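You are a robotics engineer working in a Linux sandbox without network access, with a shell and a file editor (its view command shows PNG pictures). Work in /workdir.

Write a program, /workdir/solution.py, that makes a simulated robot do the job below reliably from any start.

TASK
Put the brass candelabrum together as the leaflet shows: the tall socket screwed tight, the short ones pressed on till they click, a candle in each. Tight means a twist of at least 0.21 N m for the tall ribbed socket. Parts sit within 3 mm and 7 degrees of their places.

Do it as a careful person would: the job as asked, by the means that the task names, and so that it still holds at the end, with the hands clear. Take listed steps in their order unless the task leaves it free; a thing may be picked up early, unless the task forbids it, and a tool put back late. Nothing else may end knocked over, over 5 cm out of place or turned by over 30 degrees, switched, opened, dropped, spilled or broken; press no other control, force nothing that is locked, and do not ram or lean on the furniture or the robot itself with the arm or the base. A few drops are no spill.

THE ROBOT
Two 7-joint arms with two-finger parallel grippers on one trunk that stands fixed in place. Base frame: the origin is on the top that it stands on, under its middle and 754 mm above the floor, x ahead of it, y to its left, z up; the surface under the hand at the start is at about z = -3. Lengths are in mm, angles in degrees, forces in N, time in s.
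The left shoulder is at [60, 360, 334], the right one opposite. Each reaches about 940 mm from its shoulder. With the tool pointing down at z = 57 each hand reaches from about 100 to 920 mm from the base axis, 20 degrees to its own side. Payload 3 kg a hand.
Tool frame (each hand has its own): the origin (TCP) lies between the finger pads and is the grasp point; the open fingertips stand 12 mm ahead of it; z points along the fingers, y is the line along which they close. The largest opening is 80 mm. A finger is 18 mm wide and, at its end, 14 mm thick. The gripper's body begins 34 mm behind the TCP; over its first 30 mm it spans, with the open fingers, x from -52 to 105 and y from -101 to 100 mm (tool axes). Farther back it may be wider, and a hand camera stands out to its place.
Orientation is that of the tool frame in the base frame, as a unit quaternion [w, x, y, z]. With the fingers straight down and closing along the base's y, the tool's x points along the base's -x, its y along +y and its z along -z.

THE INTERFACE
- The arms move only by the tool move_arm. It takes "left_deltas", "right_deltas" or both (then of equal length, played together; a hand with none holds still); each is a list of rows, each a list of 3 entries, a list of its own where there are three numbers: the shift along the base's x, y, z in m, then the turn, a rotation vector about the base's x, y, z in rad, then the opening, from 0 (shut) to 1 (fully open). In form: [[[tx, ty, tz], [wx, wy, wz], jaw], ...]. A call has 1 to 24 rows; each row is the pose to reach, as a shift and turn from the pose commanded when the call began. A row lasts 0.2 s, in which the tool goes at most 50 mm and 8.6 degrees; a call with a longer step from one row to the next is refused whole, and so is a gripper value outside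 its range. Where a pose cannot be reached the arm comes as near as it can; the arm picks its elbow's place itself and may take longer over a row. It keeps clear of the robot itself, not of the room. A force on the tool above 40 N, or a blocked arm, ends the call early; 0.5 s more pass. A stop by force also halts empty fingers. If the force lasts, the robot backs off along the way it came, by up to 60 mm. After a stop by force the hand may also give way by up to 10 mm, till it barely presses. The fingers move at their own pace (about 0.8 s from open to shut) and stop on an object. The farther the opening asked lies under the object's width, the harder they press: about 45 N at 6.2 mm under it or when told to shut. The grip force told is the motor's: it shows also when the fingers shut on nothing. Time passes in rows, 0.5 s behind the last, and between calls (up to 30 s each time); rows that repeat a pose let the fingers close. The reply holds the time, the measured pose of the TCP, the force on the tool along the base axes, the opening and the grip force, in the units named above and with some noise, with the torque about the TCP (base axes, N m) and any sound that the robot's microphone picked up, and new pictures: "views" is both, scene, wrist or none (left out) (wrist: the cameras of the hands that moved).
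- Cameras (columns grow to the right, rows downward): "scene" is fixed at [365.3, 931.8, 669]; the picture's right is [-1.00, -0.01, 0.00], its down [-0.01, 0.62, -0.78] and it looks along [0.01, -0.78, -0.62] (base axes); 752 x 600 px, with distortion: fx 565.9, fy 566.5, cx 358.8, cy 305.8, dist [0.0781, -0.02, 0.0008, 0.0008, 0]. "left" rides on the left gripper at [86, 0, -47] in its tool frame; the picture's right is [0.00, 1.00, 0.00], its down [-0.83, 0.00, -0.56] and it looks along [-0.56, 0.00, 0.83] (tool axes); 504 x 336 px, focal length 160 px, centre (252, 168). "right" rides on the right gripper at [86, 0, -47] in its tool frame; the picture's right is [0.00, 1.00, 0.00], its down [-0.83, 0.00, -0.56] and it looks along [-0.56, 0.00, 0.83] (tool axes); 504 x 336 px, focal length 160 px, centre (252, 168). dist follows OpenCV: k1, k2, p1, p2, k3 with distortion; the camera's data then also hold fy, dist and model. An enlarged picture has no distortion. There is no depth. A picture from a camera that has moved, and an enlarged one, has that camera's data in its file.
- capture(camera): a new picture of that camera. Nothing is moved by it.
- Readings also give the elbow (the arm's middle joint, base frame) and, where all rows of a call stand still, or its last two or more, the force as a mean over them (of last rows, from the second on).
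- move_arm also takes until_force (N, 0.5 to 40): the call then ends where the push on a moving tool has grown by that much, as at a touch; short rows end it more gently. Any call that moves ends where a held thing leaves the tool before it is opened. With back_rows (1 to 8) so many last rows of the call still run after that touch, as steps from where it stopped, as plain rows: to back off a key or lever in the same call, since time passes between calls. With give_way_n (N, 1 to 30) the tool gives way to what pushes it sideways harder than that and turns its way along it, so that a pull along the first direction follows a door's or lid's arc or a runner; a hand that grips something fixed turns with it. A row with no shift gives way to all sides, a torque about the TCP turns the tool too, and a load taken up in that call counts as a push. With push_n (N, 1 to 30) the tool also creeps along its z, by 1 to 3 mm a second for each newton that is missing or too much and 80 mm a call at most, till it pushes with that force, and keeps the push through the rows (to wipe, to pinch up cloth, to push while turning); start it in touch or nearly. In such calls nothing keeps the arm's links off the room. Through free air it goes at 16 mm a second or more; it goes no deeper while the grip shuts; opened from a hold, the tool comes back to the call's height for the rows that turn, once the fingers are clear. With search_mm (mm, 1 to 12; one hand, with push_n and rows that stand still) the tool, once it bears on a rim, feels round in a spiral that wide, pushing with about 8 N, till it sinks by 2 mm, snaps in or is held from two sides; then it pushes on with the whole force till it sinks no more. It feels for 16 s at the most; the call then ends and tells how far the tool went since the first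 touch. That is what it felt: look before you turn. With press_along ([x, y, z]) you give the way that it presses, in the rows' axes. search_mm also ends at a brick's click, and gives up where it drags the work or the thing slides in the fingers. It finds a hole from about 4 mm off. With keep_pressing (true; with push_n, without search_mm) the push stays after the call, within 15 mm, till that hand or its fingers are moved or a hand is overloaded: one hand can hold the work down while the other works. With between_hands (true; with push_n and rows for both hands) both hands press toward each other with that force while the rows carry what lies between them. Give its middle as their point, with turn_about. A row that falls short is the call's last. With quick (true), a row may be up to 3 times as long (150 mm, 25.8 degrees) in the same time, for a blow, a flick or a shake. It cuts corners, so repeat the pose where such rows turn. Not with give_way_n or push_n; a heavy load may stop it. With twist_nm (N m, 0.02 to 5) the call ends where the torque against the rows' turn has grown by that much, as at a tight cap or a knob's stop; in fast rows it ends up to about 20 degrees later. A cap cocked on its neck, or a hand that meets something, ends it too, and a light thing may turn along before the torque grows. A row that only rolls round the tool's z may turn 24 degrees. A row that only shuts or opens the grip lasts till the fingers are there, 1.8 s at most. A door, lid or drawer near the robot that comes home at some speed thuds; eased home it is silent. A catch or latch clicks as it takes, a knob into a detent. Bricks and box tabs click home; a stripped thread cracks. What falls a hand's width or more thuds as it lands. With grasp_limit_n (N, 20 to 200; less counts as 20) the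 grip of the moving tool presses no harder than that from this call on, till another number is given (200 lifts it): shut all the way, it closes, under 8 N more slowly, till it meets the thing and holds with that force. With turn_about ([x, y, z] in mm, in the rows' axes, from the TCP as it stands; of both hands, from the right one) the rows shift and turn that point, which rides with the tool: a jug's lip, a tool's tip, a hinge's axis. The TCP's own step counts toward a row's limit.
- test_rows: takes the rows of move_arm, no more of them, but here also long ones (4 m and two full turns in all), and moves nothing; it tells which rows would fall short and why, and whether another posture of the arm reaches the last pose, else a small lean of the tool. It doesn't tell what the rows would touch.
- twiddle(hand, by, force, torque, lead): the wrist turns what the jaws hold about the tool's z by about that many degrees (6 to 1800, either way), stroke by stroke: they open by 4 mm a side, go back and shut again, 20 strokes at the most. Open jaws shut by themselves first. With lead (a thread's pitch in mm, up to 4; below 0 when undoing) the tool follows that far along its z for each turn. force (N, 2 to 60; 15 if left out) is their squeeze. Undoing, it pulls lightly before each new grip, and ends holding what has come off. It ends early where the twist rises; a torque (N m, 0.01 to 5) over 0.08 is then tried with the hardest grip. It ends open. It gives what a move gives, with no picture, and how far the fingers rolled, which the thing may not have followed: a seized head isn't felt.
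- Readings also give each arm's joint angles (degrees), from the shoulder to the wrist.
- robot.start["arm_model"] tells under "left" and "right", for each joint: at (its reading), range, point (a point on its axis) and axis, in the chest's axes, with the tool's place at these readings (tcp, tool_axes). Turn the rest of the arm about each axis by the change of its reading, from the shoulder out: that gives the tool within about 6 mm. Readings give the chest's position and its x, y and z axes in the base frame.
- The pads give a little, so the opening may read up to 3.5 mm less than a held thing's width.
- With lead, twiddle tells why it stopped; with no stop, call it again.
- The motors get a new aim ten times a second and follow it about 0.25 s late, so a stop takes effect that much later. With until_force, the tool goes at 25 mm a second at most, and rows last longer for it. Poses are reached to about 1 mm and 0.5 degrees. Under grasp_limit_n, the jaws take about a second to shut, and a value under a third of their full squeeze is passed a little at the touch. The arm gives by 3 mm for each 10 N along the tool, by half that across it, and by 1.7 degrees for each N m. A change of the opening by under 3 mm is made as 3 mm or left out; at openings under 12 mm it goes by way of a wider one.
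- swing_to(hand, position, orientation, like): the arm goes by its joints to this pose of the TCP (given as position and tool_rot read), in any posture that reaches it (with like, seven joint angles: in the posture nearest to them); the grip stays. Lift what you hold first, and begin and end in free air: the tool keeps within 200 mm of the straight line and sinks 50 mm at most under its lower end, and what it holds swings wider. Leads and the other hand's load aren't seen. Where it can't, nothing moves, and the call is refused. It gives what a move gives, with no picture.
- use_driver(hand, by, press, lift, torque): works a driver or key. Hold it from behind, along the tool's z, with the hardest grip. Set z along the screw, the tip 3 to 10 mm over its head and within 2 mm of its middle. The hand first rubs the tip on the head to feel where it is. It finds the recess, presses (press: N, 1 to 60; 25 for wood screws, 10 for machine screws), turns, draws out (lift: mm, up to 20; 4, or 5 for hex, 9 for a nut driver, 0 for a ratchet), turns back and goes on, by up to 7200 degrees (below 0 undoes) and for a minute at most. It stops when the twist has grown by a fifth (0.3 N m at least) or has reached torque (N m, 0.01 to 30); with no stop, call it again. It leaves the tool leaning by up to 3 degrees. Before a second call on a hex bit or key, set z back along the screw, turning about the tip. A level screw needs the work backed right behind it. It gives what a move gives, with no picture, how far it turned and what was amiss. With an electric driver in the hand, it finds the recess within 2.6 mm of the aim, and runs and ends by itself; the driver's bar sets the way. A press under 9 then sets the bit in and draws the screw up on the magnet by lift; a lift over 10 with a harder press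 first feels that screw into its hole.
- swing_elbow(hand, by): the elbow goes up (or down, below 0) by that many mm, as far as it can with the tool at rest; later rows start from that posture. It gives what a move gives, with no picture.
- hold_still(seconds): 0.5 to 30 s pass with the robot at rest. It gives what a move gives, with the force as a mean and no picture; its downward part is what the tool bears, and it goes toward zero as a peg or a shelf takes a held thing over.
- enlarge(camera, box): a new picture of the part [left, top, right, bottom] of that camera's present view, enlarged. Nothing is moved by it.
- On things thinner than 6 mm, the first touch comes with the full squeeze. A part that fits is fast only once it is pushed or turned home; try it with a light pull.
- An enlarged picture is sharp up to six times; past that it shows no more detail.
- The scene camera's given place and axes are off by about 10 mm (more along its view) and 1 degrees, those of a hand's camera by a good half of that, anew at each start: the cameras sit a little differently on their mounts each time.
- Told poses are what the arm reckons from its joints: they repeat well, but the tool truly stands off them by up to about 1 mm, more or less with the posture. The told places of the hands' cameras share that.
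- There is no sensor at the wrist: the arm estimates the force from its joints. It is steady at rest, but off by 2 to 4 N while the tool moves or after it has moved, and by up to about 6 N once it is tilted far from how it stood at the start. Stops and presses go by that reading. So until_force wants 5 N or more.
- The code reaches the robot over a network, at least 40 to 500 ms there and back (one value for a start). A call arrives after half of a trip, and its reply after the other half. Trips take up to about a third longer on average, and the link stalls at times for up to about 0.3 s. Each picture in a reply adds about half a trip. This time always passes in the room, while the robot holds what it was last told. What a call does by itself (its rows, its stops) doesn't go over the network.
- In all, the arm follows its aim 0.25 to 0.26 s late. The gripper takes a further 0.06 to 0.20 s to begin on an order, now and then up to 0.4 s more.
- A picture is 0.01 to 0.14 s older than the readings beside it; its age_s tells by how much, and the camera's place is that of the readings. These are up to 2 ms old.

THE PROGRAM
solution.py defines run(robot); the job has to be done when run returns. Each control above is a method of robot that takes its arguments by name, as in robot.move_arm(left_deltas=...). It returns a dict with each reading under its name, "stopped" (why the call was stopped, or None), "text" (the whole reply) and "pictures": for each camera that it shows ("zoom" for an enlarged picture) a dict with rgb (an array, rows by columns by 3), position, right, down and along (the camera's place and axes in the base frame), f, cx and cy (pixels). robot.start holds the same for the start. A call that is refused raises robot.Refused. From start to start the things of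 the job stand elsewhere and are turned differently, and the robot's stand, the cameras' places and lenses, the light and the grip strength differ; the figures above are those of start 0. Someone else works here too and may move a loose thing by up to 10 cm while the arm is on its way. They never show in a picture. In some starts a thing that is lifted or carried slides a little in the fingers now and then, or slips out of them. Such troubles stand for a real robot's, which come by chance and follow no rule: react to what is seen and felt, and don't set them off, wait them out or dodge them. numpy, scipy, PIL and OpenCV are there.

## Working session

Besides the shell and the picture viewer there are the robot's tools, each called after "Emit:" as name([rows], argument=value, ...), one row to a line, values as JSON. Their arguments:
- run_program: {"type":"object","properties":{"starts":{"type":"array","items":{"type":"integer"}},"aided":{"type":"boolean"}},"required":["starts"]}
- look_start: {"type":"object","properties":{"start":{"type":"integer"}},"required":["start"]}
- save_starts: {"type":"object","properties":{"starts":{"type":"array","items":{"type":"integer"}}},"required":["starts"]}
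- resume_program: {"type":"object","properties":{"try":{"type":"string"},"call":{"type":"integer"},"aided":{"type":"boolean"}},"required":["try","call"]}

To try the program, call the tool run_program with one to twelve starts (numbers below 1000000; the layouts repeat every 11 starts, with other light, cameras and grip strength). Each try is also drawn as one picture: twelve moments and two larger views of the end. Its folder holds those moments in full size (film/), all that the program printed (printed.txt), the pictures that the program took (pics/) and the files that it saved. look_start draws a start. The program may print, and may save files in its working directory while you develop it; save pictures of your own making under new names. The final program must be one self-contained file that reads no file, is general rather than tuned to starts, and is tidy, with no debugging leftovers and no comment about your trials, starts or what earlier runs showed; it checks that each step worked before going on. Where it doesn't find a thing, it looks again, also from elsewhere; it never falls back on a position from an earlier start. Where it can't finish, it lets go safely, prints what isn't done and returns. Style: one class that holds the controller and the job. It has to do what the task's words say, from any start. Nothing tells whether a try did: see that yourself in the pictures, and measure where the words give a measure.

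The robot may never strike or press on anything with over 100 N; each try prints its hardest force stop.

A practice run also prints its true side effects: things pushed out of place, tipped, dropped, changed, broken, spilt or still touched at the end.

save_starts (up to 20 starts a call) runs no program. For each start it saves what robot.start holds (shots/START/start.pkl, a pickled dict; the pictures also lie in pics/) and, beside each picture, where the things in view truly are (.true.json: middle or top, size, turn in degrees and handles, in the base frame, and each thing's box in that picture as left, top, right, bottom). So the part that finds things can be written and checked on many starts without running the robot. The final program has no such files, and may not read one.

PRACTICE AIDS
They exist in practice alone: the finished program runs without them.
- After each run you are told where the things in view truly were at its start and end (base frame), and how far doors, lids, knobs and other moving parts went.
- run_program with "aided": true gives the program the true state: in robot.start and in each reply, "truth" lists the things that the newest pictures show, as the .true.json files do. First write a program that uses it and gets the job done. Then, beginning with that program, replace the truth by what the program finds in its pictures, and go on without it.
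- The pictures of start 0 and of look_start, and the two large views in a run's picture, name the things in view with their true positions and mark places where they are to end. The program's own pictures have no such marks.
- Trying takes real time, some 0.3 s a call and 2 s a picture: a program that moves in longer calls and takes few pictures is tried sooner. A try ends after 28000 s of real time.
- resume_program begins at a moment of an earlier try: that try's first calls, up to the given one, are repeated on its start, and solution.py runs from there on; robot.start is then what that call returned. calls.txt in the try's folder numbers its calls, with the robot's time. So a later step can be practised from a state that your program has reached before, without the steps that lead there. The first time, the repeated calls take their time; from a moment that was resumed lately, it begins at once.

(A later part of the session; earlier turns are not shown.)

```bash
cd /workdir; cat src/c_*.py src/d_*.py src/e_*.py
```

```text
# ------------------------------------------------------------------------------------ vision
# A view is a picture with its camera's pose, its lens and the hand that stands in its way.

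OPPONENT = np.array([(0.35, 0, 1), (0.45, 0.8, -1), (0.2, -0.8, 0)], np.float32)
SAMPLES = np.linspace(-1, 1, 33)
NARROWING = np.linspace(0.3, 0, 7)


def project(view, points):
    """Column and row of each point, and whether it falls into the picture."""
    local = (points - view.pose[:3, 3]) @ view.pose[:3, :3]
    scale = view.f / np.maximum(local[..., 2], 1.0)
    u, v = view.cx - 0.5 + local[..., 0] * scale, view.cy - 0.5 + local[..., 1] * scale
    rows, columns = view.rgb.shape[:2]
    return u, v, (local[..., 2] > 20) & (u > 1) & (u < columns - 2) & (v > 1) & (v < rows - 2)


def colours(view, points):
    u, v, _ = project(view, points)
    maps = (m.reshape(len(m), -1).astype(np.float32) for m in (u, v))
    found = cv2.remap(view.rgb, *maps, cv2.INTER_LINEAR, borderMode=cv2.BORDER_REPLICATE)
    return found.reshape(points.shape).astype(np.float32)


def visible_edges(item, view, others, step, within=None):
    """Points, tangents and normals of the edges that a view shows of a thing, within (centre, radius)."""
    eye = view.pose[:3, 3]
    points, tangents = edges(item.form, carry(inverse(item.pose), eye), step)
    points, tangents = carry(item.pose, points), tangents @ item.pose[:3, :3].T
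    keep = project(view, points)[2]
    if within is not None:
        keep &= np.linalg.norm(points - within[0], axis=1) < within[1]
    keep[keep] = ~hidden(points[keep], eye, [item] + [o for o in list(others) + view.blinds if o is not item])
    return points[keep], tangents[keep], unit(np.cross(points[keep] - eye, tangents[keep]))


def edge_field(view, shrink):
    """The steps in a shrunk picture as complex numbers: their strength and twice their direction."""
    if shrink not in view.fields:
        small = cv2.resize(view.rgb, None, fx=1 / shrink, fy=1 / shrink, interpolation=cv2.INTER_AREA) @ OPPONENT
        squared = ((cv2.Scharr(small, -1, 1, 0) + 1j * cv2.Scharr(small, -1, 0, 1)) ** 2).sum(2) / 256
        faint = (0.06 * (small[..., 0] + 15)) ** 2 + 9 * np.percentile(np.abs(squared), 20)
        view.fields[shrink] = np.pad(squared / (np.abs(squared) + faint), (0, 1)).astype(np.complex64)
    return view.fields[shrink]


def match(group, views, others, offsets, grain):
    """For each offset of a group of things, how well its edges run along steps about grain mm wide."""
    total, count = np.zeros(len(offsets)), 10
    for item, view in product(group, views):
        step = max(2 * grain, np.linalg.norm(item.form.half) / 20)
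        points, _, normals = visible_edges(item, view, others, step)
        if len(points):
            shrink = max(1, round(grain * view.f / np.mean((points - view.pose[:3, 3]) @ view.pose[:3, 2])))
            across = np.exp(-2j * np.arctan2(normals @ view.pose[:3, 1], normals @ view.pose[:3, 0]))
            for some in np.array_split(np.arange(len(offsets)), 1 + len(offsets) * len(points) // 100000):
                u, v, inside = project(view, points + offsets[some, None])
                rows, columns = ((w * inside / shrink).astype(int) for w in (v + 0.5, u + 0.5))
                total[some] += (edge_field(view, shrink)[rows, columns] * inside @ across).real
            count += len(points)
    return total / count


def best_matches(guesses, views, others, offsets, grain):
    """The guessed things, each at its best offset, from the best match down."""
    for item in guesses:
        scores = match([item], views, others, offsets, grain)
        item.pose, item.score = shifted(item.pose, offsets[scores.argmax()]), scores.max()
    return sorted(guesses, key=lambda item: -item.score)


def scan_edges(item, view, others, reach, within=None):
    """Looks across each visible edge of a thing for steps in the picture, up to reach mm either way.

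    Gives the edge points, their normals and pixel sizes, and the offsets and strengths of the steps.
    """
    eye = view.pose[:3, 3]
    focus, size = within or (middle(item), np.linalg.norm(item.form.half))
    step = max(3.5 * np.linalg.norm(focus - eye) / view.f, min(size / 22, 2.5))
    points, tangents, normals = visible_edges(item, view, others, step, within)
    if len(points) < 6:
        return None
    pixel = (points - eye) @ view.pose[:3, 2] / view.f
    offsets = np.maximum(1.15 * reach, 9 * pixel)[:, None] * SAMPLES
    across = points[:, None] + offsets[..., None] * normals[:, None]
    slide = (1.5 * pixel[:, None] * tangents)[:, None]
    shades = sum(colours(view, across + k * slide) for k in (-1, 0, 1)) @ OPPONENT / 3
    change = np.linalg.norm(shades[:, 4:] + shades[:, 3:-1] - shades[:, 1:-3] - shades[:, :-4], axis=2) / 2
    faint = np.hypot(0.04 * (shades[..., 0].mean(1, keepdims=True) + 15), 3 * np.percentile(change, 20))
    left, here, right = change[:, :-2], change[:, 1:-1], change[:, 2:]
    strength = np.where((here >= left) & (here > right), here ** 3 / (here ** 3 + faint ** 3), 0)
    fraction = np.clip((right - left) / np.maximum(2 * (2 * here - left - right), 1e-6), -0.5, 0.5)
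    places = offsets[:, 3:-3] + fraction * (offsets[:, 1:2] - offsets[:, :1])
    best = np.argsort(-strength, axis=1)[:, :4]
    return Record(points=points, normals=normals, pixel=pixel, places=np.take_along_axis(places, best, 1),
                  strength=np.take_along_axis(strength, best, 1))


def joined(scans):
    return Record(**{key: np.concatenate([vars(scan)[key] for scan in scans]) for key in vars(scans[0])})


def slopes(scan, origin):
    """How far each edge point moves along its normal for a twist about origin."""
    return np.c_[scan.normals, np.cross(scan.points - origin, scan.normals)]


def support(scan, moved=0.0, width=None):
    """For each edge point, how well a step in the picture bears it out (0 to 1)."""
    width = np.hypot(0.8 * scan.pixel, 0.25)[:, None] if width is None else width
    miss = (scan.places - np.asarray(moved)[..., None]) / width
    return (scan.strength * np.exp(-miss ** 2 / 2)).max(-1)


def settle(scan, jacobian, spread, change, drift, widths):
    """The change of the unknowns that lays the edges on the steps; drift + change is held within spread."""
    for width in widths:
        blur = np.hypot(np.hypot(0.7 * scan.pixel, 0.15), width)[:, None]
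        miss = scan.places - (jacobian @ change)[:, None]
        weights = scan.strength * np.exp(-(miss / blur) ** 2 / 2)
        weights /= (weights.sum(1, keepdims=True) + 0.15) * 4 * blur ** 2
        scaled = jacobian * spread
        normal = (scaled.T * weights.sum(1)) @ scaled + np.eye(len(spread))
        change = spread * np.linalg.solve(normal, scaled.T @ (weights * scan.places).sum(1) - drift / spread)
    return change


def fit(group, views, others=(), reach=(3.0, 1.0), shift=(5, 5, 5), tilt=(0, 0, 0), within=None):
    """Moves a group of things as one, so that its edges lie on those in the views.

    shift (mm) and tilt (degrees) are how far off it may be along and about the base axes.
    Returns the share of its edges that the pictures bear out.
    """
    spread = np.maximum(np.r_[shift, np.radians(tilt)], 1e-6)
    drift, score = np.zeros(6), 0.0
    for far in reach:
        scans = [scan_edges(item, view, list(others) + list(group), far, within) for item in group for view in views]
        scans = [scan for scan in scans if scan]
        if not scans:
            return 0.0
        scan, origin = joined(scans), middle(group[0]) if within is None else within[0]
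        jacobian, change = slopes(scan, origin), np.zeros(6)
        if far == reach[0] and len(reach) > 1:
            grid = lattice(np.minimum(0.75 * far, 2 * spread[:3]), far / 4)
            some = Record(**{key: value[::1 + len(jacobian) // 250] for key, value in vars(scan).items()})
            change[:3] = grid[np.argmax(support(some, grid @ some.normals.T, far / 6).mean(1)
                                        - 0.01 * np.sum((grid / spread[:3]) ** 2, axis=1))]
        change = settle(scan, jacobian, spread, change, drift, far * NARROWING)
        motion = nudged(frame(origin), change) @ frame(-origin)
        for item in group:
            item.pose = motion @ item.pose
        drift += change
        score = support(scan, jacobian @ change).mean()
    return score


def align(wide, near, things, reach):
    """Adjusts the cameras' mounts, the wide views and the standing things till all edges lie on the pictures'.

    near holds one view for each hand, which shows the edges of its fingers.
    """
    names = [view.arm.name for view in near]
    spread = [(4, 4, 4, 1, 1, 1)] * len(near) + [(0.3, 0.3, 0.3, 0.06, 0.06, 0.06)] * len(wide)
    spread = np.ravel(np.array(spread + [(8, 8, 5, 0.1, 0.1, 3)] * len(things)) * np.repeat((1, np.pi / 180), 3))
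    drift = np.zeros_like(spread)
    for far in reach:
        scans, rows = [], []
        for v, view in enumerate(near + wide):
            for t, item in enumerate(view.marks if v < len(near) else things, len(near + wide)):
                scan = scan_edges(item, view, things, far / 4 if v < len(near) else far)
                if scan:
                    row = np.zeros((len(scan.points), len(spread) // 6, 6))
                    camera = -(slopes(scan, view.pose[:3, 3]).reshape(-1, 2, 3) @ view.pose[:3, :3]).reshape(-1, 6)
                    row[:, names.index(view.arm.name)] = camera
                    if v >= len(near):
                        row[:, v], row[:, t] = camera, slopes(scan, item.pose[:3, 3])
                    scans.append(scan)
                    rows.append(row.reshape(len(row), -1))
        change = settle(joined(scans), np.vstack(rows), spread, 0 * drift, drift, far * NARROWING)
        drift += change
        twists = change.reshape(-1, 6)
        for view, twist in zip(near, twists):
            view.arm.mount = view.arm.mount @ nudged(np.eye(4), twist)
            view.pose = view.told @ view.arm.mount
        for view, twist in zip(wide, twists[len(near):]):
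            view.pose = view.pose @ nudged(np.eye(4), twist + twists[names.index(view.arm.name)])
        for item, twist in zip(things, twists[len(near + wide):]):
            item.pose = nudged(item.pose, twist)


def blobs(views, grid, screens, white):
    """Places on a grid (3 mm cells) where the views agree on a small brass or white patch, the plainest first."""
    total, count = np.zeros((2, *grid.shape[:2]))
    for view in views:
        seen = project(view, grid)[2]
        seen[seen] = ~hidden(grid[seen], view.pose[:3, 3], screens + view.blinds)
        red, green, blue = np.moveaxis(colours(view, grid), 2, 0)
        brass = (green - blue) / (green + blue + 25) - np.maximum((red - green) / (red + green + 10) - 0.25, 0)
        total += seen * (1.5 * blue / (blue + 120) if white else brass)
        count += seen
    tint = ndimage.gaussian_filter(total / np.maximum(count, 1), 2.5)
    tint /= np.maximum(ndimage.gaussian_filter(np.minimum(count, 1), 2.5), 0.7)
    tint -= ndimage.grey_opening(tint, 21)
    peaks = np.argwhere((tint == ndimage.maximum_filter(tint, 7)) & (tint > 0.04))
    return sorted(((tint[i, j], grid[i, j]) for i, j in peaks), key=lambda peak: -peak[0])


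# -------------------------------------------------------------------------------------- arms
# For keeping clear of things, a hand and an arm are balls (x, y, z, radius), their margin included.

FINGER_BALLS = np.array([(x, y, z, 4) for x in (-5.5, 0, 5.5) for y, z in
                         ((4, 8), (10.5, 8), (4, 3), (10.5, 3), (4, -2), (11, -3), (14.5, -9), (18.5, -15), (22, -21))]
                        + [(x, 19, -29, 9) for x in (-3, 3)])
BODY_BALLS = np.array([(0, y, -49, 19) for y in np.linspace(-88, 88, 17)]
                      + [(x, y, -40, 8) for x in (-10, 10) for y in (-7, 0, 7)]
                      + [(0, y, z, 27) for y in np.linspace(-80, 80, 7) for z in (-64, -84)]
                      + [(-38, y, z, 20) for y in (-8, 8) for z in (-62, -82)]
                      + [(92, y, -62, 21) for y in (-12, 12)] + [(72, 0, -84, 16), (50, 0, -96, 16)]
                      + [(0, 0, z, 56) for z in (-135, -170, -205, -225)])


def hand_balls(opening):
    finger = FINGER_BALLS + (0, opening / 2, 0, 0)
    return np.vstack([finger, finger * (1, -1, 1, 1), BODY_BALLS])


def load_balls(kind, grip):
    """Balls round a held part, in the tool's frame."""
    form = SHAPES[kind]
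    radius = form.half.min()
    centres = lattice(form.half - radius, max(form.half.max() - radius, 1) / np.ceil(form.half.max() / radius))
    if kind == "pan":
        centres = centres[np.linalg.norm(centres, axis=1) < form.radius - 3]
    return np.c_[carry(grip, centres + form.middle), np.full(len(centres), 1.3 * radius)]


def placed(balls, tools):
    return balls[:, :3] @ np.swapaxes(tools[:, :3, :3], 1, 2) + tools[:, None, :3, 3]


def kinematics(model, joints):
    """Points on the joints' axes, the axes and the tool's pose, for each row of joint angles."""
    links, points, axes = np.tile(model.chest, (len(joints), 1, 1)), [], []
    for point, axis, angles in zip(model.point, model.axis, np.radians(joints - model.at).T):
        points.append(links[:, :3, :3] @ point + links[:, :3, 3])
        axes.append(links[:, :3, :3] @ axis)
        links[:, :3, :3] = links[:, :3, :3] @ Rotation.from_rotvec(np.outer(angles, axis)).as_matrix()
        links[:, :3, 3] = points[-1] - links[:, :3, :3] @ point
    return np.stack(points, 1), np.stack(axes, 1), links @ frame(model.tcp, model.tool_axes.T)


def link_balls(model, joints):
    """Centres of balls of 65 mm radius along the upper arm, and along the elbow and forearm."""
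    points, axes, _ = (np.swapaxes(part, 0, 1) for part in kinematics(model, joints))
    forearm = axes[4] * np.sign((model.point[3] - model.point[4]) @ model.axis[4])
    upper = [points[1] + s * axes[1] for s in (-65, 65)]
    upper += [points[1] + s * (points[2] - points[1]) for s in (0.25, 0.5, 0.75)]
    lower = [points[3] + s * axes[3] for s in (-45, 45)] + [points[4] + s * forearm for s in (250, 330)]
    lower += [points[4] + s * forearm + t * axes[5] for s in (0, 80, 160) for t in (-50, 50)]
    return np.stack(upper, 1), np.stack(lower, 1)


def follow(model, joints, goals, rounds):
    """Joint angles that reach the goals by the least motion, as the robot finds them, and what is missed."""
    for _ in range(rounds):
        points, axes, tools = kinematics(model, joints)
        jacobian = np.concatenate([np.cross(axes, tools[:, None, :3, 3] - points) / 1000, axes], 2)
        miss = twist_between(tools, goals) / (1000, 1000, 1000, 1, 1, 1)
        normal = np.swapaxes(jacobian, 1, 2) @ jacobian + 1e-5 * np.eye(6)
        step = np.degrees(jacobian @ np.linalg.solve(normal, miss[..., None]))[..., 0]
        joints = joints + step / np.maximum(1, np.abs(step).max(1, keepdims=True) / 15)
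    return joints, np.linalg.norm(miss, axis=1)


def postures(model, goals):
    """Joint angles with the elbow up for each goal, and how many degrees they stay from the joints' ends."""
    away = goals[:, :3, 3] - 200 * goals[:, :3, 2] - carry(model.chest, model.point[0])
    joints = np.tile([0.0, 15, 0, 135, 0, 30, 0], (len(goals), 1))
    joints[:, 0] = heading(away.T) * model.axis[0, 2]
    relative = np.swapaxes(kinematics(model, joints)[2], 1, 2) @ goals
    roll = heading([relative[:, 0, 0] + relative[:, 1, 1], relative[:, 1, 0] - relative[:, 0, 1]])
    joints[:, 6] = roll * (model.axis[6] @ model.tool_axes[2])
    joints, miss = follow(model, joints, goals, 14)
    joints[:, 6] = (joints[:, 6] - model.range[6].mean() + 180) % 360 + model.range[6].mean() - 180
    return joints, np.where(miss < 0.003, leeway(model, joints), -1.0)


def leeway(model, joints):
    return np.minimum(joints - model.range[:, 0], model.range[:, 1] - joints).min(-1)


# ------------------------------------------------------------------------------------- parts
# count: how many there are; rests: the tilts at which it can lie; holds: heights of the pads on its axis, each
# with the width that the fingers meet there; lean: how far the hand may lean from its axis while it is fitted.

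PARTS = {
    "column": Record(count=1, rests=(0, 92.5, 180), holds=((69, 32), (29, 35)), lean=60),
    "arm": Record(count=2, rests=(0,), holds=((12.5, 32),), lean=15),
    "ball": Record(count=1, rests=(0, 54, 90, 180), holds=((15, 36),), lean=60),
    "pan": Record(count=5, rests=(0, 90, 180), holds=((11.5, 44), (12.7, 44), (13.8, 44), (-4.8, 44)), lean=35),
    "tall socket": Record(count=1, rests=(0, 90, 180), holds=((44, 30), (22, 33)), lean=0),
    "short socket": Record(count=4, rests=(0, 90, 180), holds=((30, 30), (23, 30)), lean=60),
    "candle": Record(count=5, rests=(0, 90), holds=((76, 21), (62, 21)), lean=60),
}
LEANS = (0, 15, 25, 35, 45, 52, 60, 75, 90, 105, 120, 135)
PROPPED = 24  # the tilt of a low part that rests on a tray's edge
PAD = frame(-3 * Z)  # the TCP, seen from the middle of the pads
TIGHT = 0.21  # N m
TRIES = 3
PLAY = 8  # the fingers open by so much more than a part's width
WORK_AREA = np.array((260, 90, 0)), (290, 600, 0)
CAMERA = frame((86, 0, -47), np.transpose([Y, (-0.8264, 0, -0.5631), (-0.5631, 0, 0.8264)]))
FOCUS, PICTURE = 160, np.array((504, 336))
STATIONS = [(420, 300, 350, -170, 0), (430, 380, 350, -10, 34), (330, 120, 350, 45, 18)]


def resting(kind, place, tilt, yaw):
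    """The pose of a part that lies, tilted and turned, with its middle over a place."""
    form, lean = SHAPES[kind], turn(X, tilt)
    corners = np.array([(0, -r, z) for _, profile in form.lathes for r, z in profile]) - form.middle
    return frame(place - carry(lean, corners)[:, 2].min() * Z) @ turn(Z, yaw) @ lean @ frame(-form.middle)


@lru_cache(None)
def grips(kind):
    """The ways to hold a part: its pose in the tool's frame, the width between the fingers and the hand's lean.

    A skew grip lets a lying part swivel as it likes, so it serves only to carry it with the same side up.
    """
    form = SHAPES[kind]
    pad = PAD @ frame(min(form.radius - 13.5, 0) * Z)  # a thin part lies nearer to the fingertips
    ways = [Record(pose=inverse(pointing(height * Z, 0, lean) @ pad), width=width, lean=abs(lean), skew=False,
                   cost=0.5 * rank + abs(lean) / 40)
            for rank, (height, width) in enumerate(PARTS[kind].holds) for lean in LEANS + tuple(-a for a in LEANS[1:])]
    if "socket" in kind:
        for yaw, tilt in product((yaw for yaw in range(0, 360, 15) if yaw % 180 != 90), range(-45, 46, 15)):
            tool = frame(form.middle) @ turn(X, -90) @ pointing((0, 0, 0), yaw, tilt) @ PAD
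            width = 4 * np.ceil(np.abs(tool[:3, 1]) @ form.half / 2)
            ways.append(Record(pose=inverse(tool), width=width, lean=180, skew=True, cost=5 if yaw % 180 else 3))
    return [way for way in ways if (room(BODY_BALLS[:, :3], [thing(kind, way.pose)]) > BODY_BALLS[:, 3]).all()]


def spins(kind):
    """The turns that leave a part looking the same."""
    flips = [np.eye(4)] + [frame(SHAPES[kind].height * Z) @ turn(X, 180)] * (kind == "ball")
    return np.array([flip @ turn(Z, angle) for flip in flips for angle in range(0, 360, 180 if kind == "arm" else 15)])
```

```bash
cd /workdir; cat src/f_*.py src/g_*.py src/h_*.py src/i_*.py
```

```text
class Assembler:
    """The controller of both arms, what it knows of the table, and the job.

    A step that did not work raises RuntimeError; the job then looks again and tries anew.
    """

    def __init__(self, robot):
        self.robot = robot
        self.arms = []
        for name in ("left", "right"):
            model = Record(**{key: np.array(value, float) for key, value in robot.start["arm_model"][name].items()})
            model.chest = frame(robot.start["chest position"], np.transpose(robot.start["chest axes"]))
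            side = np.sign(model.point[0, 1])
            self.arms.append(Record(name=name, model=model, side=side, mount=np.eye(4), jaw=80.0, held=None, grip=None,
                                    rest=pointing((430, 660 * side, 420), 40 * side, 0), resting=False, body=[]))
        self.fixtures = [thing("post", np.eye(4))]
        self.fixtures += [thing("arm base", frame(arm.model.point[0] * (1, 1, 0))) for arm in self.arms]
        self.loose, self.built = [], []
        self.read(robot.start)

    # ------------------------------------------------------------------------------ moving

    def read(self, reply):
        for arm in self.arms:
            if f"{arm.name}_position" in reply:
                axes = Rotation.from_quat(np.roll(reply[f"{arm.name}_tool_rot"], -1)).as_matrix()
                arm.pose = frame(reply[f"{arm.name}_position"], axes)
                arm.joints = np.array(reply[f"{arm.name}_joint angles"])
                arm.force, arm.torque = (np.array(reply[f"{arm.name}_{key}"]) for key in ("force", "ft_torque"))
                arm.opening = reply[f"{arm.name}_opening"]
        return reply

    def rows(self, arm, poses):
        twists = twist_between(arm.pose, np.array(poses))
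        for before, rotation in zip(twists[:, 3:], twists[1:, 3:]):
            if before @ rotation < -4:  # past half a turn: go on the same way round
                rotation -= 2 * np.pi * unit(rotation)
        return {f"{arm.name}_deltas": [[(t[:3] / 1000).tolist(), t[3:].tolist(), arm.jaw / 80] for t in twists]}

    def play(self, arm, poses, **options):
        """Moves through the poses, one a row, and gives the last reply; only a stop that was asked for is allowed."""
        for first in range(0, len(poses), 24):
            reply = self.read(self.robot.move_arm(**self.rows(arm, poses[first:first + 24]), **options))
            stop = reply["stopped"]
            if arm.held and (arm.opening < 5 or "left the tool" in str(stop)):
                lost, arm.held = arm.held, None
                raise RuntimeError(f"the {lost.kind} slipped out of the hand")
            if any("out of reach" in key for key in reply):
                raise RuntimeError("the arm fell short of its goal")
            if stop and (not options or "limit" in stop):
                raise RuntimeError(stop)
            if stop:
                break
        return reply

    def glide(self, arm, goal, step=12.0, **options):
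        """Moves straight to the goal, and tells whether the hand was stopped on the way."""
        return bool(self.play(arm, line(arm.pose, goal, step), **options)["stopped"])

    def set_jaw(self, arm, opening):
        arm.jaw = float(np.clip(opening, 0, 80))
        self.play(arm, [arm.pose] * 3)

    def things(self, *but):
        return [item for item in self.fixtures + self.built + self.loose if item not in but]

    @staticmethod
    def bulk(arm):
        """Balls round a hand as it is now, with what it holds."""
        load = [load_balls(arm.held.kind, arm.grip)] if arm.held else []
        return np.vstack([hand_balls(max(arm.opening, arm.jaw))] + load)

    def gaps(self, arm, tools, balls, joints=None, ignore=()):
        """For each tool pose, how far (up to 25 mm) each ball and, with joints, the arm stays from everything."""
        centres, radii, own = placed(balls, tools), balls[:, 3], np.zeros((len(tools), 0))
        if joints is not None:
            upper, lower = link_balls(arm.model, joints)
            body = placed(BODY_BALLS, tools)[:, :, None]
            own = (np.linalg.norm(body - upper[:, None], axis=3).min(2) - BODY_BALLS[:, 3] - 65).min(1, initial=25)
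            centres, radii = np.concatenate([centres, lower], 1), np.r_[radii, np.full(lower.shape[1], 65)]
        things = self.things(*ignore) + [part for other in self.arms if other is not arm for part in other.body]
        return np.c_[room(centres, things, radii + 25) - radii, own]

    def clearance(self, arm, tools, balls, joints=None, ignore=()):
        return self.gaps(arm, np.array(tools), balls, joints, ignore).min(1)

    def ease(self, arm, tools, balls, ignore=()):
        """A cost for standing in each pose: low with room and far from the joints' ends, infinite if impossible."""
        cost = np.full(len(tools), np.inf)
        for some in np.array_split(np.arange(len(tools)), 1 + len(tools) // 500):
            some = some[self.clearance(arm, tools[some], balls, ignore=ignore) > 1]
            if len(some):
                joints, spare = postures(arm.model, tools[some])
                gaps = self.gaps(arm, tools[some], balls, joints, ignore)
                good = (spare > 2) & (gaps.min(1) > 1)
                cost[some[good]] = (15 / spare[good] + 3 * np.linalg.norm(1 / gaps[good] - 1 / 25, axis=1)
                                    + np.abs(joints - arm.joints)[good].max(1) / 300)
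        return cost

    def arches(self, arm, goal, balls):
        """Ways to the goal that follow the joints' straight way, lifted to several heights."""
        end = postures(arm.model, goal[None])[0][0]
        share = np.linspace(0, 1, 8 + int(np.abs(end - arm.joints).max() / 3))
        course = kinematics(arm.model, arm.joints + np.outer(share, end - arm.joints))[2]
        errors = twist_between(course[[0, -1]], np.array([arm.pose, goal]))
        course = np.array([nudged(pose, (1 - s, s) @ errors) for pose, s in zip(course, share)])
        lowest = (placed(balls, course)[..., 2] - balls[:, 3]).min(1)
        far = np.linalg.norm((goal - arm.pose)[:2, 3]) > 120
        floors = [z for z in (60, 130, 200, 270, 340) if z > lowest.min() and (z > 100 or not far)]
        if not far or lowest.min() > 130:
            yield course
        for floor, rise, fall in product(floors, (1e-6, 0.35), (1e-6, 0.35)):
            lifted = course.copy()
            ramp = np.clip(np.minimum((share + 1e-6) / rise, (1 + 1e-6 - share) / fall), 0, 1)
            lifted[:, 2, 3] += np.maximum(floor - lowest, 0) * ramp
            yield np.array([arm.pose] + line(arm.pose, lifted[0], 10) + list(lifted[1:]) + line(lifted[-1], goal, 10))

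    def route(self, arm, goal, beyond=()):
        """The rows of a free way to the goal, slow where it is narrow, from where the poses beyond are in reach."""
        balls = self.bulk(arm)
        least = min(2, self.clearance(arm, [arm.pose, goal], balls).min() - 1)
        ways = []
        for way in self.arches(arm, goal, balls):
            gaps = ndimage.minimum_filter1d(self.clearance(arm, way, balls), 3)[1:]
            if gaps.min() > least:
                moves = np.linalg.norm(twist_between(way[:-1], way[1:]).reshape(-1, 2, 3), axis=2)
                rows = np.maximum(moves @ (1, 100) / np.clip(2 * gaps, 6, 40), np.degrees(moves[:, 1]) / 7.5) + 1e-6
                ways.append((rows @ (1 + 20 / np.maximum(gaps, 1)), way, np.r_[0, np.cumsum(rows)]))
        for _, way, times in sorted(ways, key=lambda entry: entry[0]):
            marks = np.interp(np.linspace(0, times[-1], int(times[-1]) + 2)[1:-1], times, np.arange(len(way)))
            poses = [nudged(way[int(m)], m % 1 * twist_between(way[int(m)], way[int(m) + 1])) for m in marks] + [goal]
            if self.can_follow(arm, poses + list(beyond)):
                return poses
        return None

    def can_follow(self, arm, poses):
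        """Whether the joints stay in their ranges and the arm stays clear on the way through the poses."""
        joints = [arm.joints[None]]
        for pose in poses:
            joints.append(follow(arm.model, joints[-1], pose, 3)[0])
        joints = np.vstack(joints)
        spare = leeway(arm.model, joints)
        gaps = self.clearance(arm, [arm.pose] + poses, BODY_BALLS, joints)
        if spare.min() < min(1.5, spare[0] - 0.2) or gaps.min() < min(0, gaps[0] - 1):
            return False
        reply = self.robot.test_rows(**self.rows(arm, poses[::-(len(poses) // 24 + 1)][::-1]))
        return not any("would fall short" in key for key in reply)

    def travel(self, arm, goal, beyond=()):
        """Takes the hand to the goal, with the other arm out of the way; tells whether there was a way."""
        for other in self.arms:
            if other is not arm and goal is not arm.rest:
                self.rest(other)
        self.raise_elbow(arm)
        poses = self.route(arm, goal, beyond)
        if poses:
            arm.resting = False
            self.play(arm, poses)
        return bool(poses)

    def raise_elbow(self, arm):
        """Brings the elbow back up where it has strayed, if the hand has room."""
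        elbows = kinematics(arm.model, np.vstack([arm.joints, postures(arm.model, arm.pose[None])[0]]))[0][:, 3]
        strayed = np.linalg.norm(elbows[0] - elbows[1]) > 70 and elbows[0, 2] < elbows[1, 2] - 3
        if strayed and self.clearance(arm, [arm.pose], hand_balls(arm.opening))[0] > 10:
            with suppress(self.robot.Refused):
                self.read(self.robot.swing_elbow(hand=arm.name, by=200))

    def rest(self, arm):
        """Takes an arm aside and notes the room that it takes up there."""
        if not arm.resting:
            between = pointing((450, 330 * arm.side, 380), 0, 0)
            if not (self.travel(arm, arm.rest) or self.travel(arm, between) and self.travel(arm, arm.rest)):
                raise RuntimeError(f"the {arm.name} arm finds no way out")
            centres = np.vstack([*np.concatenate(link_balls(arm.model, arm.joints[None]), 1),
                                 carry(arm.pose, lattice((50, 50, 0), 50) - 50 * Z)])
            arm.body = [Record(form=shape(rods=[(centre, centre, 80) for centre in centres]), pose=np.eye(4))]
            arm.resting = True

    # ------------------------------------------------------------------------------ seeing

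    def view(self, arm, picture):
        told = frame(picture["position"], np.transpose([picture[key] for key in ("right", "down", "along")]))
        fingers = [arm.pose @ np.diag((1, side, 1, 1)) @ frame(arm.opening / 2 * Y) for side in (-1, 1)]
        return Record(rgb=cv2.GaussianBlur(picture["rgb"], (0, 0), 0.8), f=picture["f"], cx=picture["cx"],
                      cy=picture["cy"], arm=arm, tool=arm.pose, told=told, pose=told @ arm.mount, fields={},
                      blinds=[thing("finger", pose) for pose in fingers])

    def look(self, arm, point, span):
        """An enlarged view that shows span mm round a point, from top to bottom."""
        x, y, z = carry(inverse(arm.pose @ CAMERA @ arm.mount), point)
        half = np.clip(round(FOCUS * span / 4 / max(z, 20)), 14, 84) * np.array((3, 2))
        centre = np.clip(np.round(PICTURE / 2 + FOCUS * np.array((x, y)) / max(z, 20)), half, PICTURE - half)
        reply = self.robot.enlarge(camera=arm.name, box=np.r_[centre - half, centre + half].astype(int).tolist())
        return self.view(arm, reply["pictures"]["zoom"])

    def glances(self, arm, point, span):
        """Views of a point from a step to either side, past what the hand holds."""
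        home, balls, views = arm.pose, self.bulk(arm), []
        least = min(4, self.clearance(arm, [home], balls)[0] - 0.5)
        for side in (1, -1):
            for aside, up in ((32, 0), (32, 25), (20, 25)):
                poses = line(home, shifted(home, up * Z) @ frame(side * aside * Y), 11)
                if self.clearance(arm, poses, balls).min() > least and self.can_follow(arm, poses):
                    self.play(arm, line(arm.pose, home, 11) * bool(views) + poses)
                    views.append(self.look(arm, point, span))
                    break
        self.glide(arm, home)
        return views if len(views) == 2 else views + [self.look(arm, point, span)]

    def panorama(self, arm):
        """A sharp view of all that the camera shows above the fingers, joined from six enlarged ones."""
        tiles = [[self.robot.enlarge(camera=arm.name, box=(np.tile(PICTURE // 3, 2) * (i, j, i + 1, j + 1)).tolist())
                  ["pictures"]["zoom"] for i in range(3)] for j in range(2)]
        whole = np.vstack([np.hstack([tile["rgb"] for tile in row]) for row in tiles])
        return self.view(arm, dict(tiles[0][0], rgb=whole))

    def overlook(self, arm, stations):
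        """Panoramas from high over the table; stations are given for the left side."""
        poses = (pointing((x, y * arm.side, z), yaw * arm.side, tilt) for x, y, z, yaw, tilt in stations)
        return [self.panorama(arm) for pose in poses if self.travel(arm, pose)]

    def find_furniture(self, wide, near):
        """Finds the cameras' true mounts, the trays, the foot, the rack and the leaflet."""
        for view in near:
            view.marks, view.blinds = [thing("finger edges", finger.pose) for finger in view.blinds], []
            offsets = lattice((24, 24, 24), 2)
            best = offsets[match(view.marks, [view], (), offsets, 1.5).argmax()]
            view.arm.mount = inverse(view.told) @ shifted(view.told, -best)
            log("coarse mount", view.arm.mount[:3, 3])  #D
        for view in wide + near:
            view.pose = view.told @ view.arm.mount

        def best(kind, places, yaws, reach, grain):
            guesses = [thing(kind, place @ turn(Z, yaw)) for place in places for yaw in yaws]
            return best_matches(guesses, wide, (), lattice(reach, grain), grain)[0]

        trays = [best("tray", [frame((310, y, -4))], range(-45, 45, 4), (150, 200, 0), 8) for y in (350, -200)]
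        self.foot = best("foot", [frame((300, 70, -4))], [0], (200, 250, 0), 5)
        align(wide, near, trays + [self.foot], (14, 9, 5))
        log("coarse", [(t.score, t.pose[:3, 3], heading(t.pose[:3, 0])) for t in trays + [self.foot]])  #D
        align(wide, near, trays + [self.foot], (3, 2))
        level = self.foot.pose[2, 3]
        sides = [tray.pose @ turn(Z, yaw) @ frame((0, 100, 11)) for tray in trays for yaw in (0, 90, 180, 270)]
        rack = best("full rack", sides, (-3, 0, 3), (40, 40, 0), 3)
        leaflet = best("leaflet", [frame((520, 0, level))], range(-45, 46, 3), (150, 200, 0), 8)
        for item in (rack, leaflet):
            fit([item], wide, (), (10, 5, 2), (8, 8, 1), (0, 0, 3))
        for tray, side in zip(trays, (1, -1)):
            tray.pose[2, 3] += 0.8  # its rounded edges show lower than its top
            self.fixtures.append(thing("clutter", tray.pose @ frame(side * (SHAPES["tray"].radius + 510) * Y)))
        self.trays, self.built = trays, [self.foot]
        self.fixtures += trays + [thing("table", frame(level * Z)), thing("rack", rack.pose),
                                  thing("leaflet room", leaflet.pose)]
        candles = [thing("candle", rack.pose @ frame(x * X)) for x in RACK_HOLES]
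        self.loose = [candle for candle in candles if fit([candle], wide, candles + self.screens()) > 0.45]
        show("furniture", wide[1::3], trays + [self.foot, rack, leaflet])  #D

    def survey(self):
        """Looks over the table with both hands and finds everything on it."""
        unknown = [thing("clutter", frame((600, y, 0))) for y in (-600, 0, 600)]
        self.fixtures += unknown
        wide, near = [], []
        for arm in self.arms:
            arm.jaw = 40.0
            self.glide(arm, shifted(arm.pose, (400 - arm.pose[2, 3]) * Z), 40)
        for arm in self.arms[::-1]:
            wide += self.overlook(arm, STATIONS)
            near.append(self.look(arm, arm.pose[:3, 3], 100))
        self.rest(self.arms[0])
        self.find_furniture(wide, near)
        self.fixtures = [item for item in self.fixtures if item not in unknown]
        self.search(wide, *WORK_AREA)

    def screens(self, *but):
        """The things that can hide a part."""
        return [item for item in self.things(*but) if item.kind not in ("table", "tray", "clutter")]

    def ground(self, places):
        """The height of the table or tray under each place."""
        gaps = np.array([np.abs(carry(inverse(tray.pose), places))[..., :2].max(-1) for tray in self.trays])
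        heights = np.array([tray.pose[2, 3] for tray in self.trays])
        return heights[gaps.argmin(0)] + SHAPES["tray"].height * (gaps.min(0) < SHAPES["tray"].radius)

    def missing(self):
        known = [item.kind for item in self.loose + self.built + [arm.held for arm in self.arms if arm.held]]
        return [kind for kind, part in PARTS.items() if known.count(kind) < part.count]

    def refit(self, item, views):
        """Corrects the pose of a loose part by the views, and gives the share of its edges that they bear out."""
        others = self.screens(item)
        score = fit([item], views, others, (4, 2, 1), (3, 3, 1.5), (5, 5, 8))
        place = np.r_[middle(item)[:2], self.ground(middle(item))]
        for tilt in PARTS[item.kind].rests:
            flat = resting(item.kind, place, tilt, heading(item.pose[:3, 2]) + 90)
            if angle_between(flat[:3, 2], item.pose[:3, 2]) < 5 and abs(flat[2, 3] - item.pose[2, 3]) < 3:
                item.pose = flat @ turn(Z, heading(item.pose[:3, 0] @ flat[:3, :3]))
                return fit([item], views, others, (1.5, 1), (2, 2, 0.5), (0.1, 0.1, 3))
        return score

    def identify(self, place, views, kinds):
        """The part of one of these kinds that the views show near a place, if there is one."""
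        views = [view for view in views if project(view, place)[2]
                 and not hidden(place[None] + 10 * Z, view.pose[:3, 3], self.screens() + view.blinds)[0]]
        views = sorted(views, key=lambda view: np.linalg.norm(view.pose[:3, 3] - place))[:4]
        if len(views) < 2:
            return None
        heights = set(np.round(self.ground(place + lattice((20, 20, 0), 20))))
        found = []
        for kind in kinds:
            grain, reach = (2.5, 20) if kind == "arm" else (1.8, 9 + 0.6 * SHAPES[kind].half.max())
            for tilt in PARTS[kind].rests + (PROPPED,) * (kind in ("ball", "pan") and len(heights) > 1):
                yaws = range(0, 180, 3) if kind == "arm" else range(0, 360, 15 if tilt % 180 else 360)
                guesses = [thing(kind, resting(kind, np.r_[place[:2], z], tilt, yaw)) for z in heights for yaw in yaws]
                found += best_matches(guesses, views[:3], (), lattice((reach, reach, 0), grain + 0.2), grain)[:2]
        enough = max(0.3, max(item.score for item in found) - 0.2)
        for item in found:
            item.score = (item.score + 3 * self.refit(item, views)) / 4 if item.score > enough else 0
        best = max(found, key=lambda item: item.score)
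        log("identify", place, best.kind, "%.2f" % best.score, middle(best), best.pose[:3, 2])  #D
        return best if best.score > 0.48 and room(middle(best), self.screens()) > 5 else None

    def search(self, views, centre, reach):
        """Adds the missing parts that the views show within reach of a place."""
        grid = centre + lattice(reach, 3).reshape(2 * (reach[0] // 3) + 1, -1, 3)
        grid[..., 2] = self.ground(grid) + 8
        for white in {kind == "candle" for kind in self.missing()}:
            for _, place in blobs(views, grid, self.screens(), white):
                kinds = [kind for kind in self.missing() if (kind == "candle") == white]
                if kinds and room(place, self.screens()) > 8:
                    item = self.identify(place, views, kinds)
                    self.loose += [item] if item else []

    def look_around(self, place, count=3):
        """Panoramas of a place from several sides, by the arm that is nearer."""
        arm = min(self.arms, key=lambda arm: bool(arm.held) + abs(arm.model.point[0, 1] - place[1]) / 2000)
        tools = [pointing((0, 0, 0), yaw, tilt) for yaw in range(0, 360, 30) for tilt in (-15, 5, 30, 55)]
        aims = [CAMERA @ turn(X, angle) @ frame(far * Z) for angle in (0, 20) for far in (220, 300, 400)]
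        tools = np.array([shifted(tool, place - (tool @ aim)[:3, 3]) for tool in tools for aim in aims])
        sights = (tools @ CAMERA)[:, :3, 3] - place
        ring = place + lattice((30, 30, 0), 30) + 10 * Z
        cost = self.ease(arm, tools, self.bulk(arm) + (0, 0, 0, 20)) + np.linalg.norm(sights, axis=1) / 100
        cost += [8 * hidden(ring, place + sight, self.screens()).mean() for sight in sights]
        cost[tools[:, 2, 3] < 150] = np.inf
        views = []
        while len(views) < count and np.isfinite(cost.min()):
            best = cost.argmin()
            if self.travel(arm, tools[best]):
                views.append(self.panorama(arm))
                cost += np.maximum(45 - angle_between(sights, sights[best]), 0) / 6
            cost[best] = np.inf
        return views

    def review(self, views, centre, reach):
        """Forgets the loose parts that are not where the views should show them, and searches for what is missing."""
        for item in list(self.loose):
            point = middle(item)
            good = [view for view in views if project(view, point)[2]
                    and not hidden(point[None], view.pose[:3, 3], self.screens(item) + view.blinds)[0]]
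            if len(good) > 1 and (np.abs(point - centre) < reach)[:2].all() and self.refit(item, good) < 0.45:
                log("gone", item.kind, point)  #D
                self.loose.remove(item)
        self.search(views, centre, reach)
        show("review", views[:2], self.loose, self.screens())  #D
```

```bash
cd /workdir; cat src/j_*.py
```

```text
    # ---------------------------------------------------------------------------- handling

    def stances(self, arm, kind, poses, ways, ignore, lift=20):
        """Tool poses that hold a part in each pose, by each grip and from each side, and what they cost.

        The hand must be free to draw back from there, and to rise by lift.
        """
        spun = np.array(poses)[:, None, None] @ spins(kind)
        tools = spun @ inverse(np.array([way.pose for way in ways]))[:, None]
        levers = (tools - spun @ frame(SHAPES[kind].middle))[..., :2, 3]
        tilts = angle_between(tools[..., :3, 2], -Z)
        widths, skew, cost = np.array([(way.width, way.skew, way.cost) for way in ways]).T[..., None]
        cost = cost + (tilts / 35) ** 2
        cost[(tilts > 66) | (np.linalg.norm(levers, axis=-1) > 25) | (skew > 0) & (spun[..., 2, 1] < 0.97)] = np.inf
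        for (back, up, weight), width in product(((0, 0, 1), (25, 0, 0), (55, 0, 0.3), (0, lift, 0.3)), set(widths.flat)):
            alive = np.isfinite(cost) & (widths == width)
            moved = frame(up * Z) @ tools[alive] @ frame(-back * Z)
            cost[alive] += (weight + 0.01) * self.ease(arm, moved, hand_balls(width + PLAY), ignore)
        return tools, cost

    def plans(self, items, goals, onward=0.0, lean=180):
        """The ways to take one of the parts and set it into one of the goal poses; onward is what each goal adds."""
        kind, found = items[0].kind, []
        ways = [way for way in grips(kind) if way.lean <= lean]
        for arm in self.arms if len(goals) else ():
            setting = {}
            for item in items:
                tools, taking = (part[0] for part in self.stances(arm, kind, [item.pose], ways, [item]))
                usable = [w for w in np.argsort(taking.min(1))[:12] if np.isfinite(taking[w].min())]
                new = [w for w in usable if w not in setting]
                if new:
                    setting.update(zip(new, self.stances(arm, kind, goals, [ways[w] for w in new], (), 50)[1].min(2).T))
                for w in usable:
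                    costs = setting[w] + onward
                    found += [Record(cost=taking[w, s] + costs.min(), arm=arm, item=item, tool=tools[w, s], way=ways[w],
                                     goals=[goals[g] for g in np.argsort(costs)[:np.isfinite(costs).sum()]])
                              for s in np.argsort(taking[w])[:2]]
        return sorted((plan for plan in found if np.isfinite(plan.cost)), key=lambda plan: plan.cost)[:12]

    def stopovers(self, kind, targets=(), avoid=()):
        """Poses on free spots of the trays, and what it costs to take a part on from each, to the targets if given."""
        spots = np.vstack([carry(tray.pose, lattice((105, 105, 0), 21) + tray.form.height * Z) for tray in self.trays])
        space = room(spots + 15 * Z, self.screens(), 90) - SHAPES[kind].half[0]
        cost = 100 / np.maximum(space, 1) + 300 / np.maximum(room(spots + 80 * Z, self.screens(), 150), 1)
        cost[space < 25] = np.inf
        for place in [self.foot.pose[:3, 3], *avoid]:
            cost += np.maximum(240 - np.linalg.norm(spots - place, axis=1), 0) / 15
        poses = []
        for _ in range(6):
            spot = spots[cost.argmin()]
            if np.isfinite(cost.min()):
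                poses += [resting(kind, spot, tilt, yaw) for tilt in PARTS[kind].rests if tilt == 0 or 80 < tilt < 100
                          for yaw in range(0, 360, 45 if tilt else 360)]
            cost += np.maximum(150 - np.linalg.norm(spots - spot, axis=1), 0) / 40
        if not poses:
            return [], 0.0
        ways = [way for way in grips(kind) if not way.skew]
        stance = np.hstack([self.stances(arm, kind, poses, ways, ())[1].min(2) for arm in self.arms])
        ending = np.tile([0 if way.lean <= PARTS[kind].lean else np.inf for way in ways], 2)
        if len(targets):
            ending += np.hstack([self.stances(arm, kind, targets, ways, (), 50)[1].min((0, 2)) for arm in self.arms])
        onward = np.full(len(poses), np.inf)
        for _ in range(3):
            onward = (stance + np.minimum(ending, (stance + onward[:, None]).min(0))).min(1) + 3
        return poses, onward

    def in_the_way(self, items):
        """The loose neighbours to clear away so that one of the parts can be grasped, and that part."""
        options = []
        for item, arm in product(items, self.arms):
            ways = grips(item.kind)
            tools, cost = (part[0] for part in self.stances(arm, item.kind, [item.pose], ways, self.loose))
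            for w, s in np.argwhere(np.isfinite(cost)):
                balls = hand_balls(ways[w].width + PLAY)
                swept = placed(balls, np.array([shifted(tools[w, s], 20 * Z)]
                                               + [tools[w, s] @ frame(-back * Z) for back in (0, 25, 55)]))
                others = [other for other in self.loose
                          if other is not item and (room(swept, [other], 60) - balls[:, 3]).min() < 2]
                options += [(cost[w, s] + 15 * len(others), others, item)] * bool(others)
        if not options:
            raise RuntimeError(f"no {items[0].kind} can be grasped")
        return min(options, key=lambda option: option[0])[1:]

    def approach(self, arm, hover, beyond, point, span):
        """Comes to the hover pose by way of a higher one beside it; gives a view from there, or None without a way."""
        away = unit(hover[:3, 3] - beyond[:3, 3])
        firsts = np.array([shifted(hover, back * away) @ frame(aside * Y)
                           for back, aside in ((45, 50), (45, -50), (25, 30), (25, -30), (25, 0))])
        balls = self.bulk(arm)
        least = min(4, self.clearance(arm, [hover], balls)[0] - 0.5)
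        cost = self.ease(arm, firsts, balls) + (0, 0, 1, 1, 3)
        for best in np.argsort(cost)[:np.isfinite(cost).sum()]:
            down = line(firsts[best], hover, 12)
            if self.clearance(arm, down, balls).min() > least and self.travel(arm, firsts[best], down + [beyond]):
                view = self.look(arm, point, span)
                self.glide(arm, hover)
                return view
        return None

    def take(self, plans):
        """Picks up a part by the first of the plans to which there is a way, and gives that plan."""
        for plan in plans:
            arm, item = plan.arm, plan.item
            log("plan", item.kind, arm.name, "%.1f" % plan.cost, plan.tool[:3, 3], "z", plan.tool[:3, 2], "x", plan.tool[:3, 0], "lean", plan.way.lean, "to", plan.goals[0][:3, 3], plan.goals[0][:3, 2])  #D
            item.pose, hold = plan.tool @ plan.way.pose, inverse(plan.way.pose)
            load = load_balls(item.kind, plan.way.pose)
            back = frame((np.min(load[:, 2] - load[:, 3]) - 20) * Z)
            arm.jaw = plan.way.width + PLAY
            sight = middle(item), 2 * item.form.half.max() + 40
            first = self.approach(arm, plan.tool @ back, plan.tool, *sight)
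            if not first:
                continue
            views = [first, self.look(arm, *sight)]
            score = self.refit(item, views)
            log("refit %.2f" % score, middle(item) - sight[0], item.pose[:3, 2])  #D
            show("take " + item.kind, views, [item], self.screens())  #D
            if score < 0.45:
                self.loose.remove(item)
                raise RuntimeError(f"the {item.kind} is not where it was")
            tool = item.pose @ hold
            self.glide(arm, tool @ back, 5)
            if self.glide(arm, tool, 4, until_force=8):
                if np.linalg.norm((arm.pose - tool)[:3, 3]) > 3:
                    raise RuntimeError(f"the fingers met something on their way to the {item.kind}")
                self.glide(arm, shifted(arm.pose, Z))
            self.set_jaw(arm, 0)
            if not (2 * item.form.radius - 4 if plan.way.skew else plan.way.width) - 4.5 < arm.opening < plan.way.width + 2.5:
                raise RuntimeError(f"the fingers did not close on the {item.kind}")
            self.loose.remove(item)
            arm.held, arm.grip, arm.skew = item, inverse(arm.pose) @ item.pose, plan.way.skew
            self.withdraw(arm)
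            return plan
        return None

    def withdraw(self, arm):
        """Lifts a held part till it is free, or draws the empty hand back till it is."""
        way = Z if arm.held else -arm.pose[:3, 2]
        poses = [shifted(arm.pose, far * way) for far in range(20, 170, 10)]
        balls = load_balls(arm.held.kind, arm.grip) if arm.held else np.vstack([hand_balls(0), self.bulk(arm)])
        balls = balls[balls[:, 2] > -10] if not arm.held else balls
        self.glide(arm, poses[np.argmax(self.clearance(arm, poses, balls) > 8)], 8)

    def measure_grip(self, arm):
        """Finds how the held part sits between the fingers now."""
        item = thing(arm.held.kind, arm.grip)
        view = self.look(arm, carry(arm.pose, middle(item)), 2 * item.form.half.max() + 35)
        for each in [view] + view.blinds:
            each.pose = inverse(arm.pose) @ each.pose
        item.pose[1, 3] -= middle(item)[1]
        guesses = [thing(item.kind, turn(Y, angle) @ item.pose) for angle in range(-24, 25, 4)]
        guesses = [item] + best_matches(guesses, [view], (), lattice((10, 0, 14), 1), 1)[:2]
        for guess in guesses:
            guess.score = fit([guess], [view], (), (3, 1.5, 1), (2, 0.3, 2), (0.5, 4, 4 if item.kind == "arm" else 0.5))
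        item.score += 0.04
        best = max(guesses, key=lambda guess: guess.score)
        log("grip", np.array([g.score for g in guesses]), twist_between(arm.grip, best.pose) * np.repeat((1, 57.3), 3))  #D
        show("grip " + item.kind, [view], [best])  #D
        if best.score < 0.35:
            raise RuntimeError(f"the {item.kind} is not seen in the hand")
        arm.grip = best.pose

    def bring(self, arm, targets, tip=None):
        """Carries the held part over one of the targets, or over their tip; gives that target as turned, and a view."""
        way = Record(pose=arm.grip, width=arm.opening + 1, skew=arm.skew, cost=0)
        tools, cost = self.stances(arm, arm.held.kind, targets, [way], (), 50)
        tools, cost = tools.reshape(-1, 4, 4), (cost + 2 * np.arange(len(targets))[:, None, None]).ravel()
        for best in np.argsort(cost)[:min(np.isfinite(cost).sum(), 8)]:
            target = tools[best] @ arm.grip
            hover = shifted(tools[best], 15 * Z if tip is None else (tip[2] + 12 - target[2, 3]) * Z)
            log("bring %.1f" % cost[best], tools[best][:3, 3], tools[best][:3, 2], tools[best][:3, 0])  #D
            view = self.approach(arm, hover, tools[best], target[:3, 3] if tip is None else tip - 10 * Z, 80)
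            if view:
                return target, view
        raise RuntimeError(f"there is no way to bring the {arm.held.kind} to its place")

    def let_go(self, arm):
        """Opens the fingers and draws them back; the part is loose again, where the hand left it."""
        item, arm.held = arm.held, None
        item.pose = arm.pose @ arm.grip
        self.loose.append(item)
        self.set_jaw(arm, arm.opening + PLAY + 1)
        self.withdraw(arm)
        return item

    def set_down(self, arm, targets):
        """Stands or lays the held part on a tray."""
        target, _ = self.bring(arm, targets)
        if not arm.skew:
            self.measure_grip(arm)
        tool = target @ inverse(arm.grip)
        self.glide(arm, shifted(tool, 5 * Z), 5)
        self.glide(arm, shifted(tool, -3 * Z), 1, until_force=5)
        log("down", twist_between(tool, arm.pose) * np.repeat((1, 57.3), 3))  #D
        self.let_go(arm).pose = target
```

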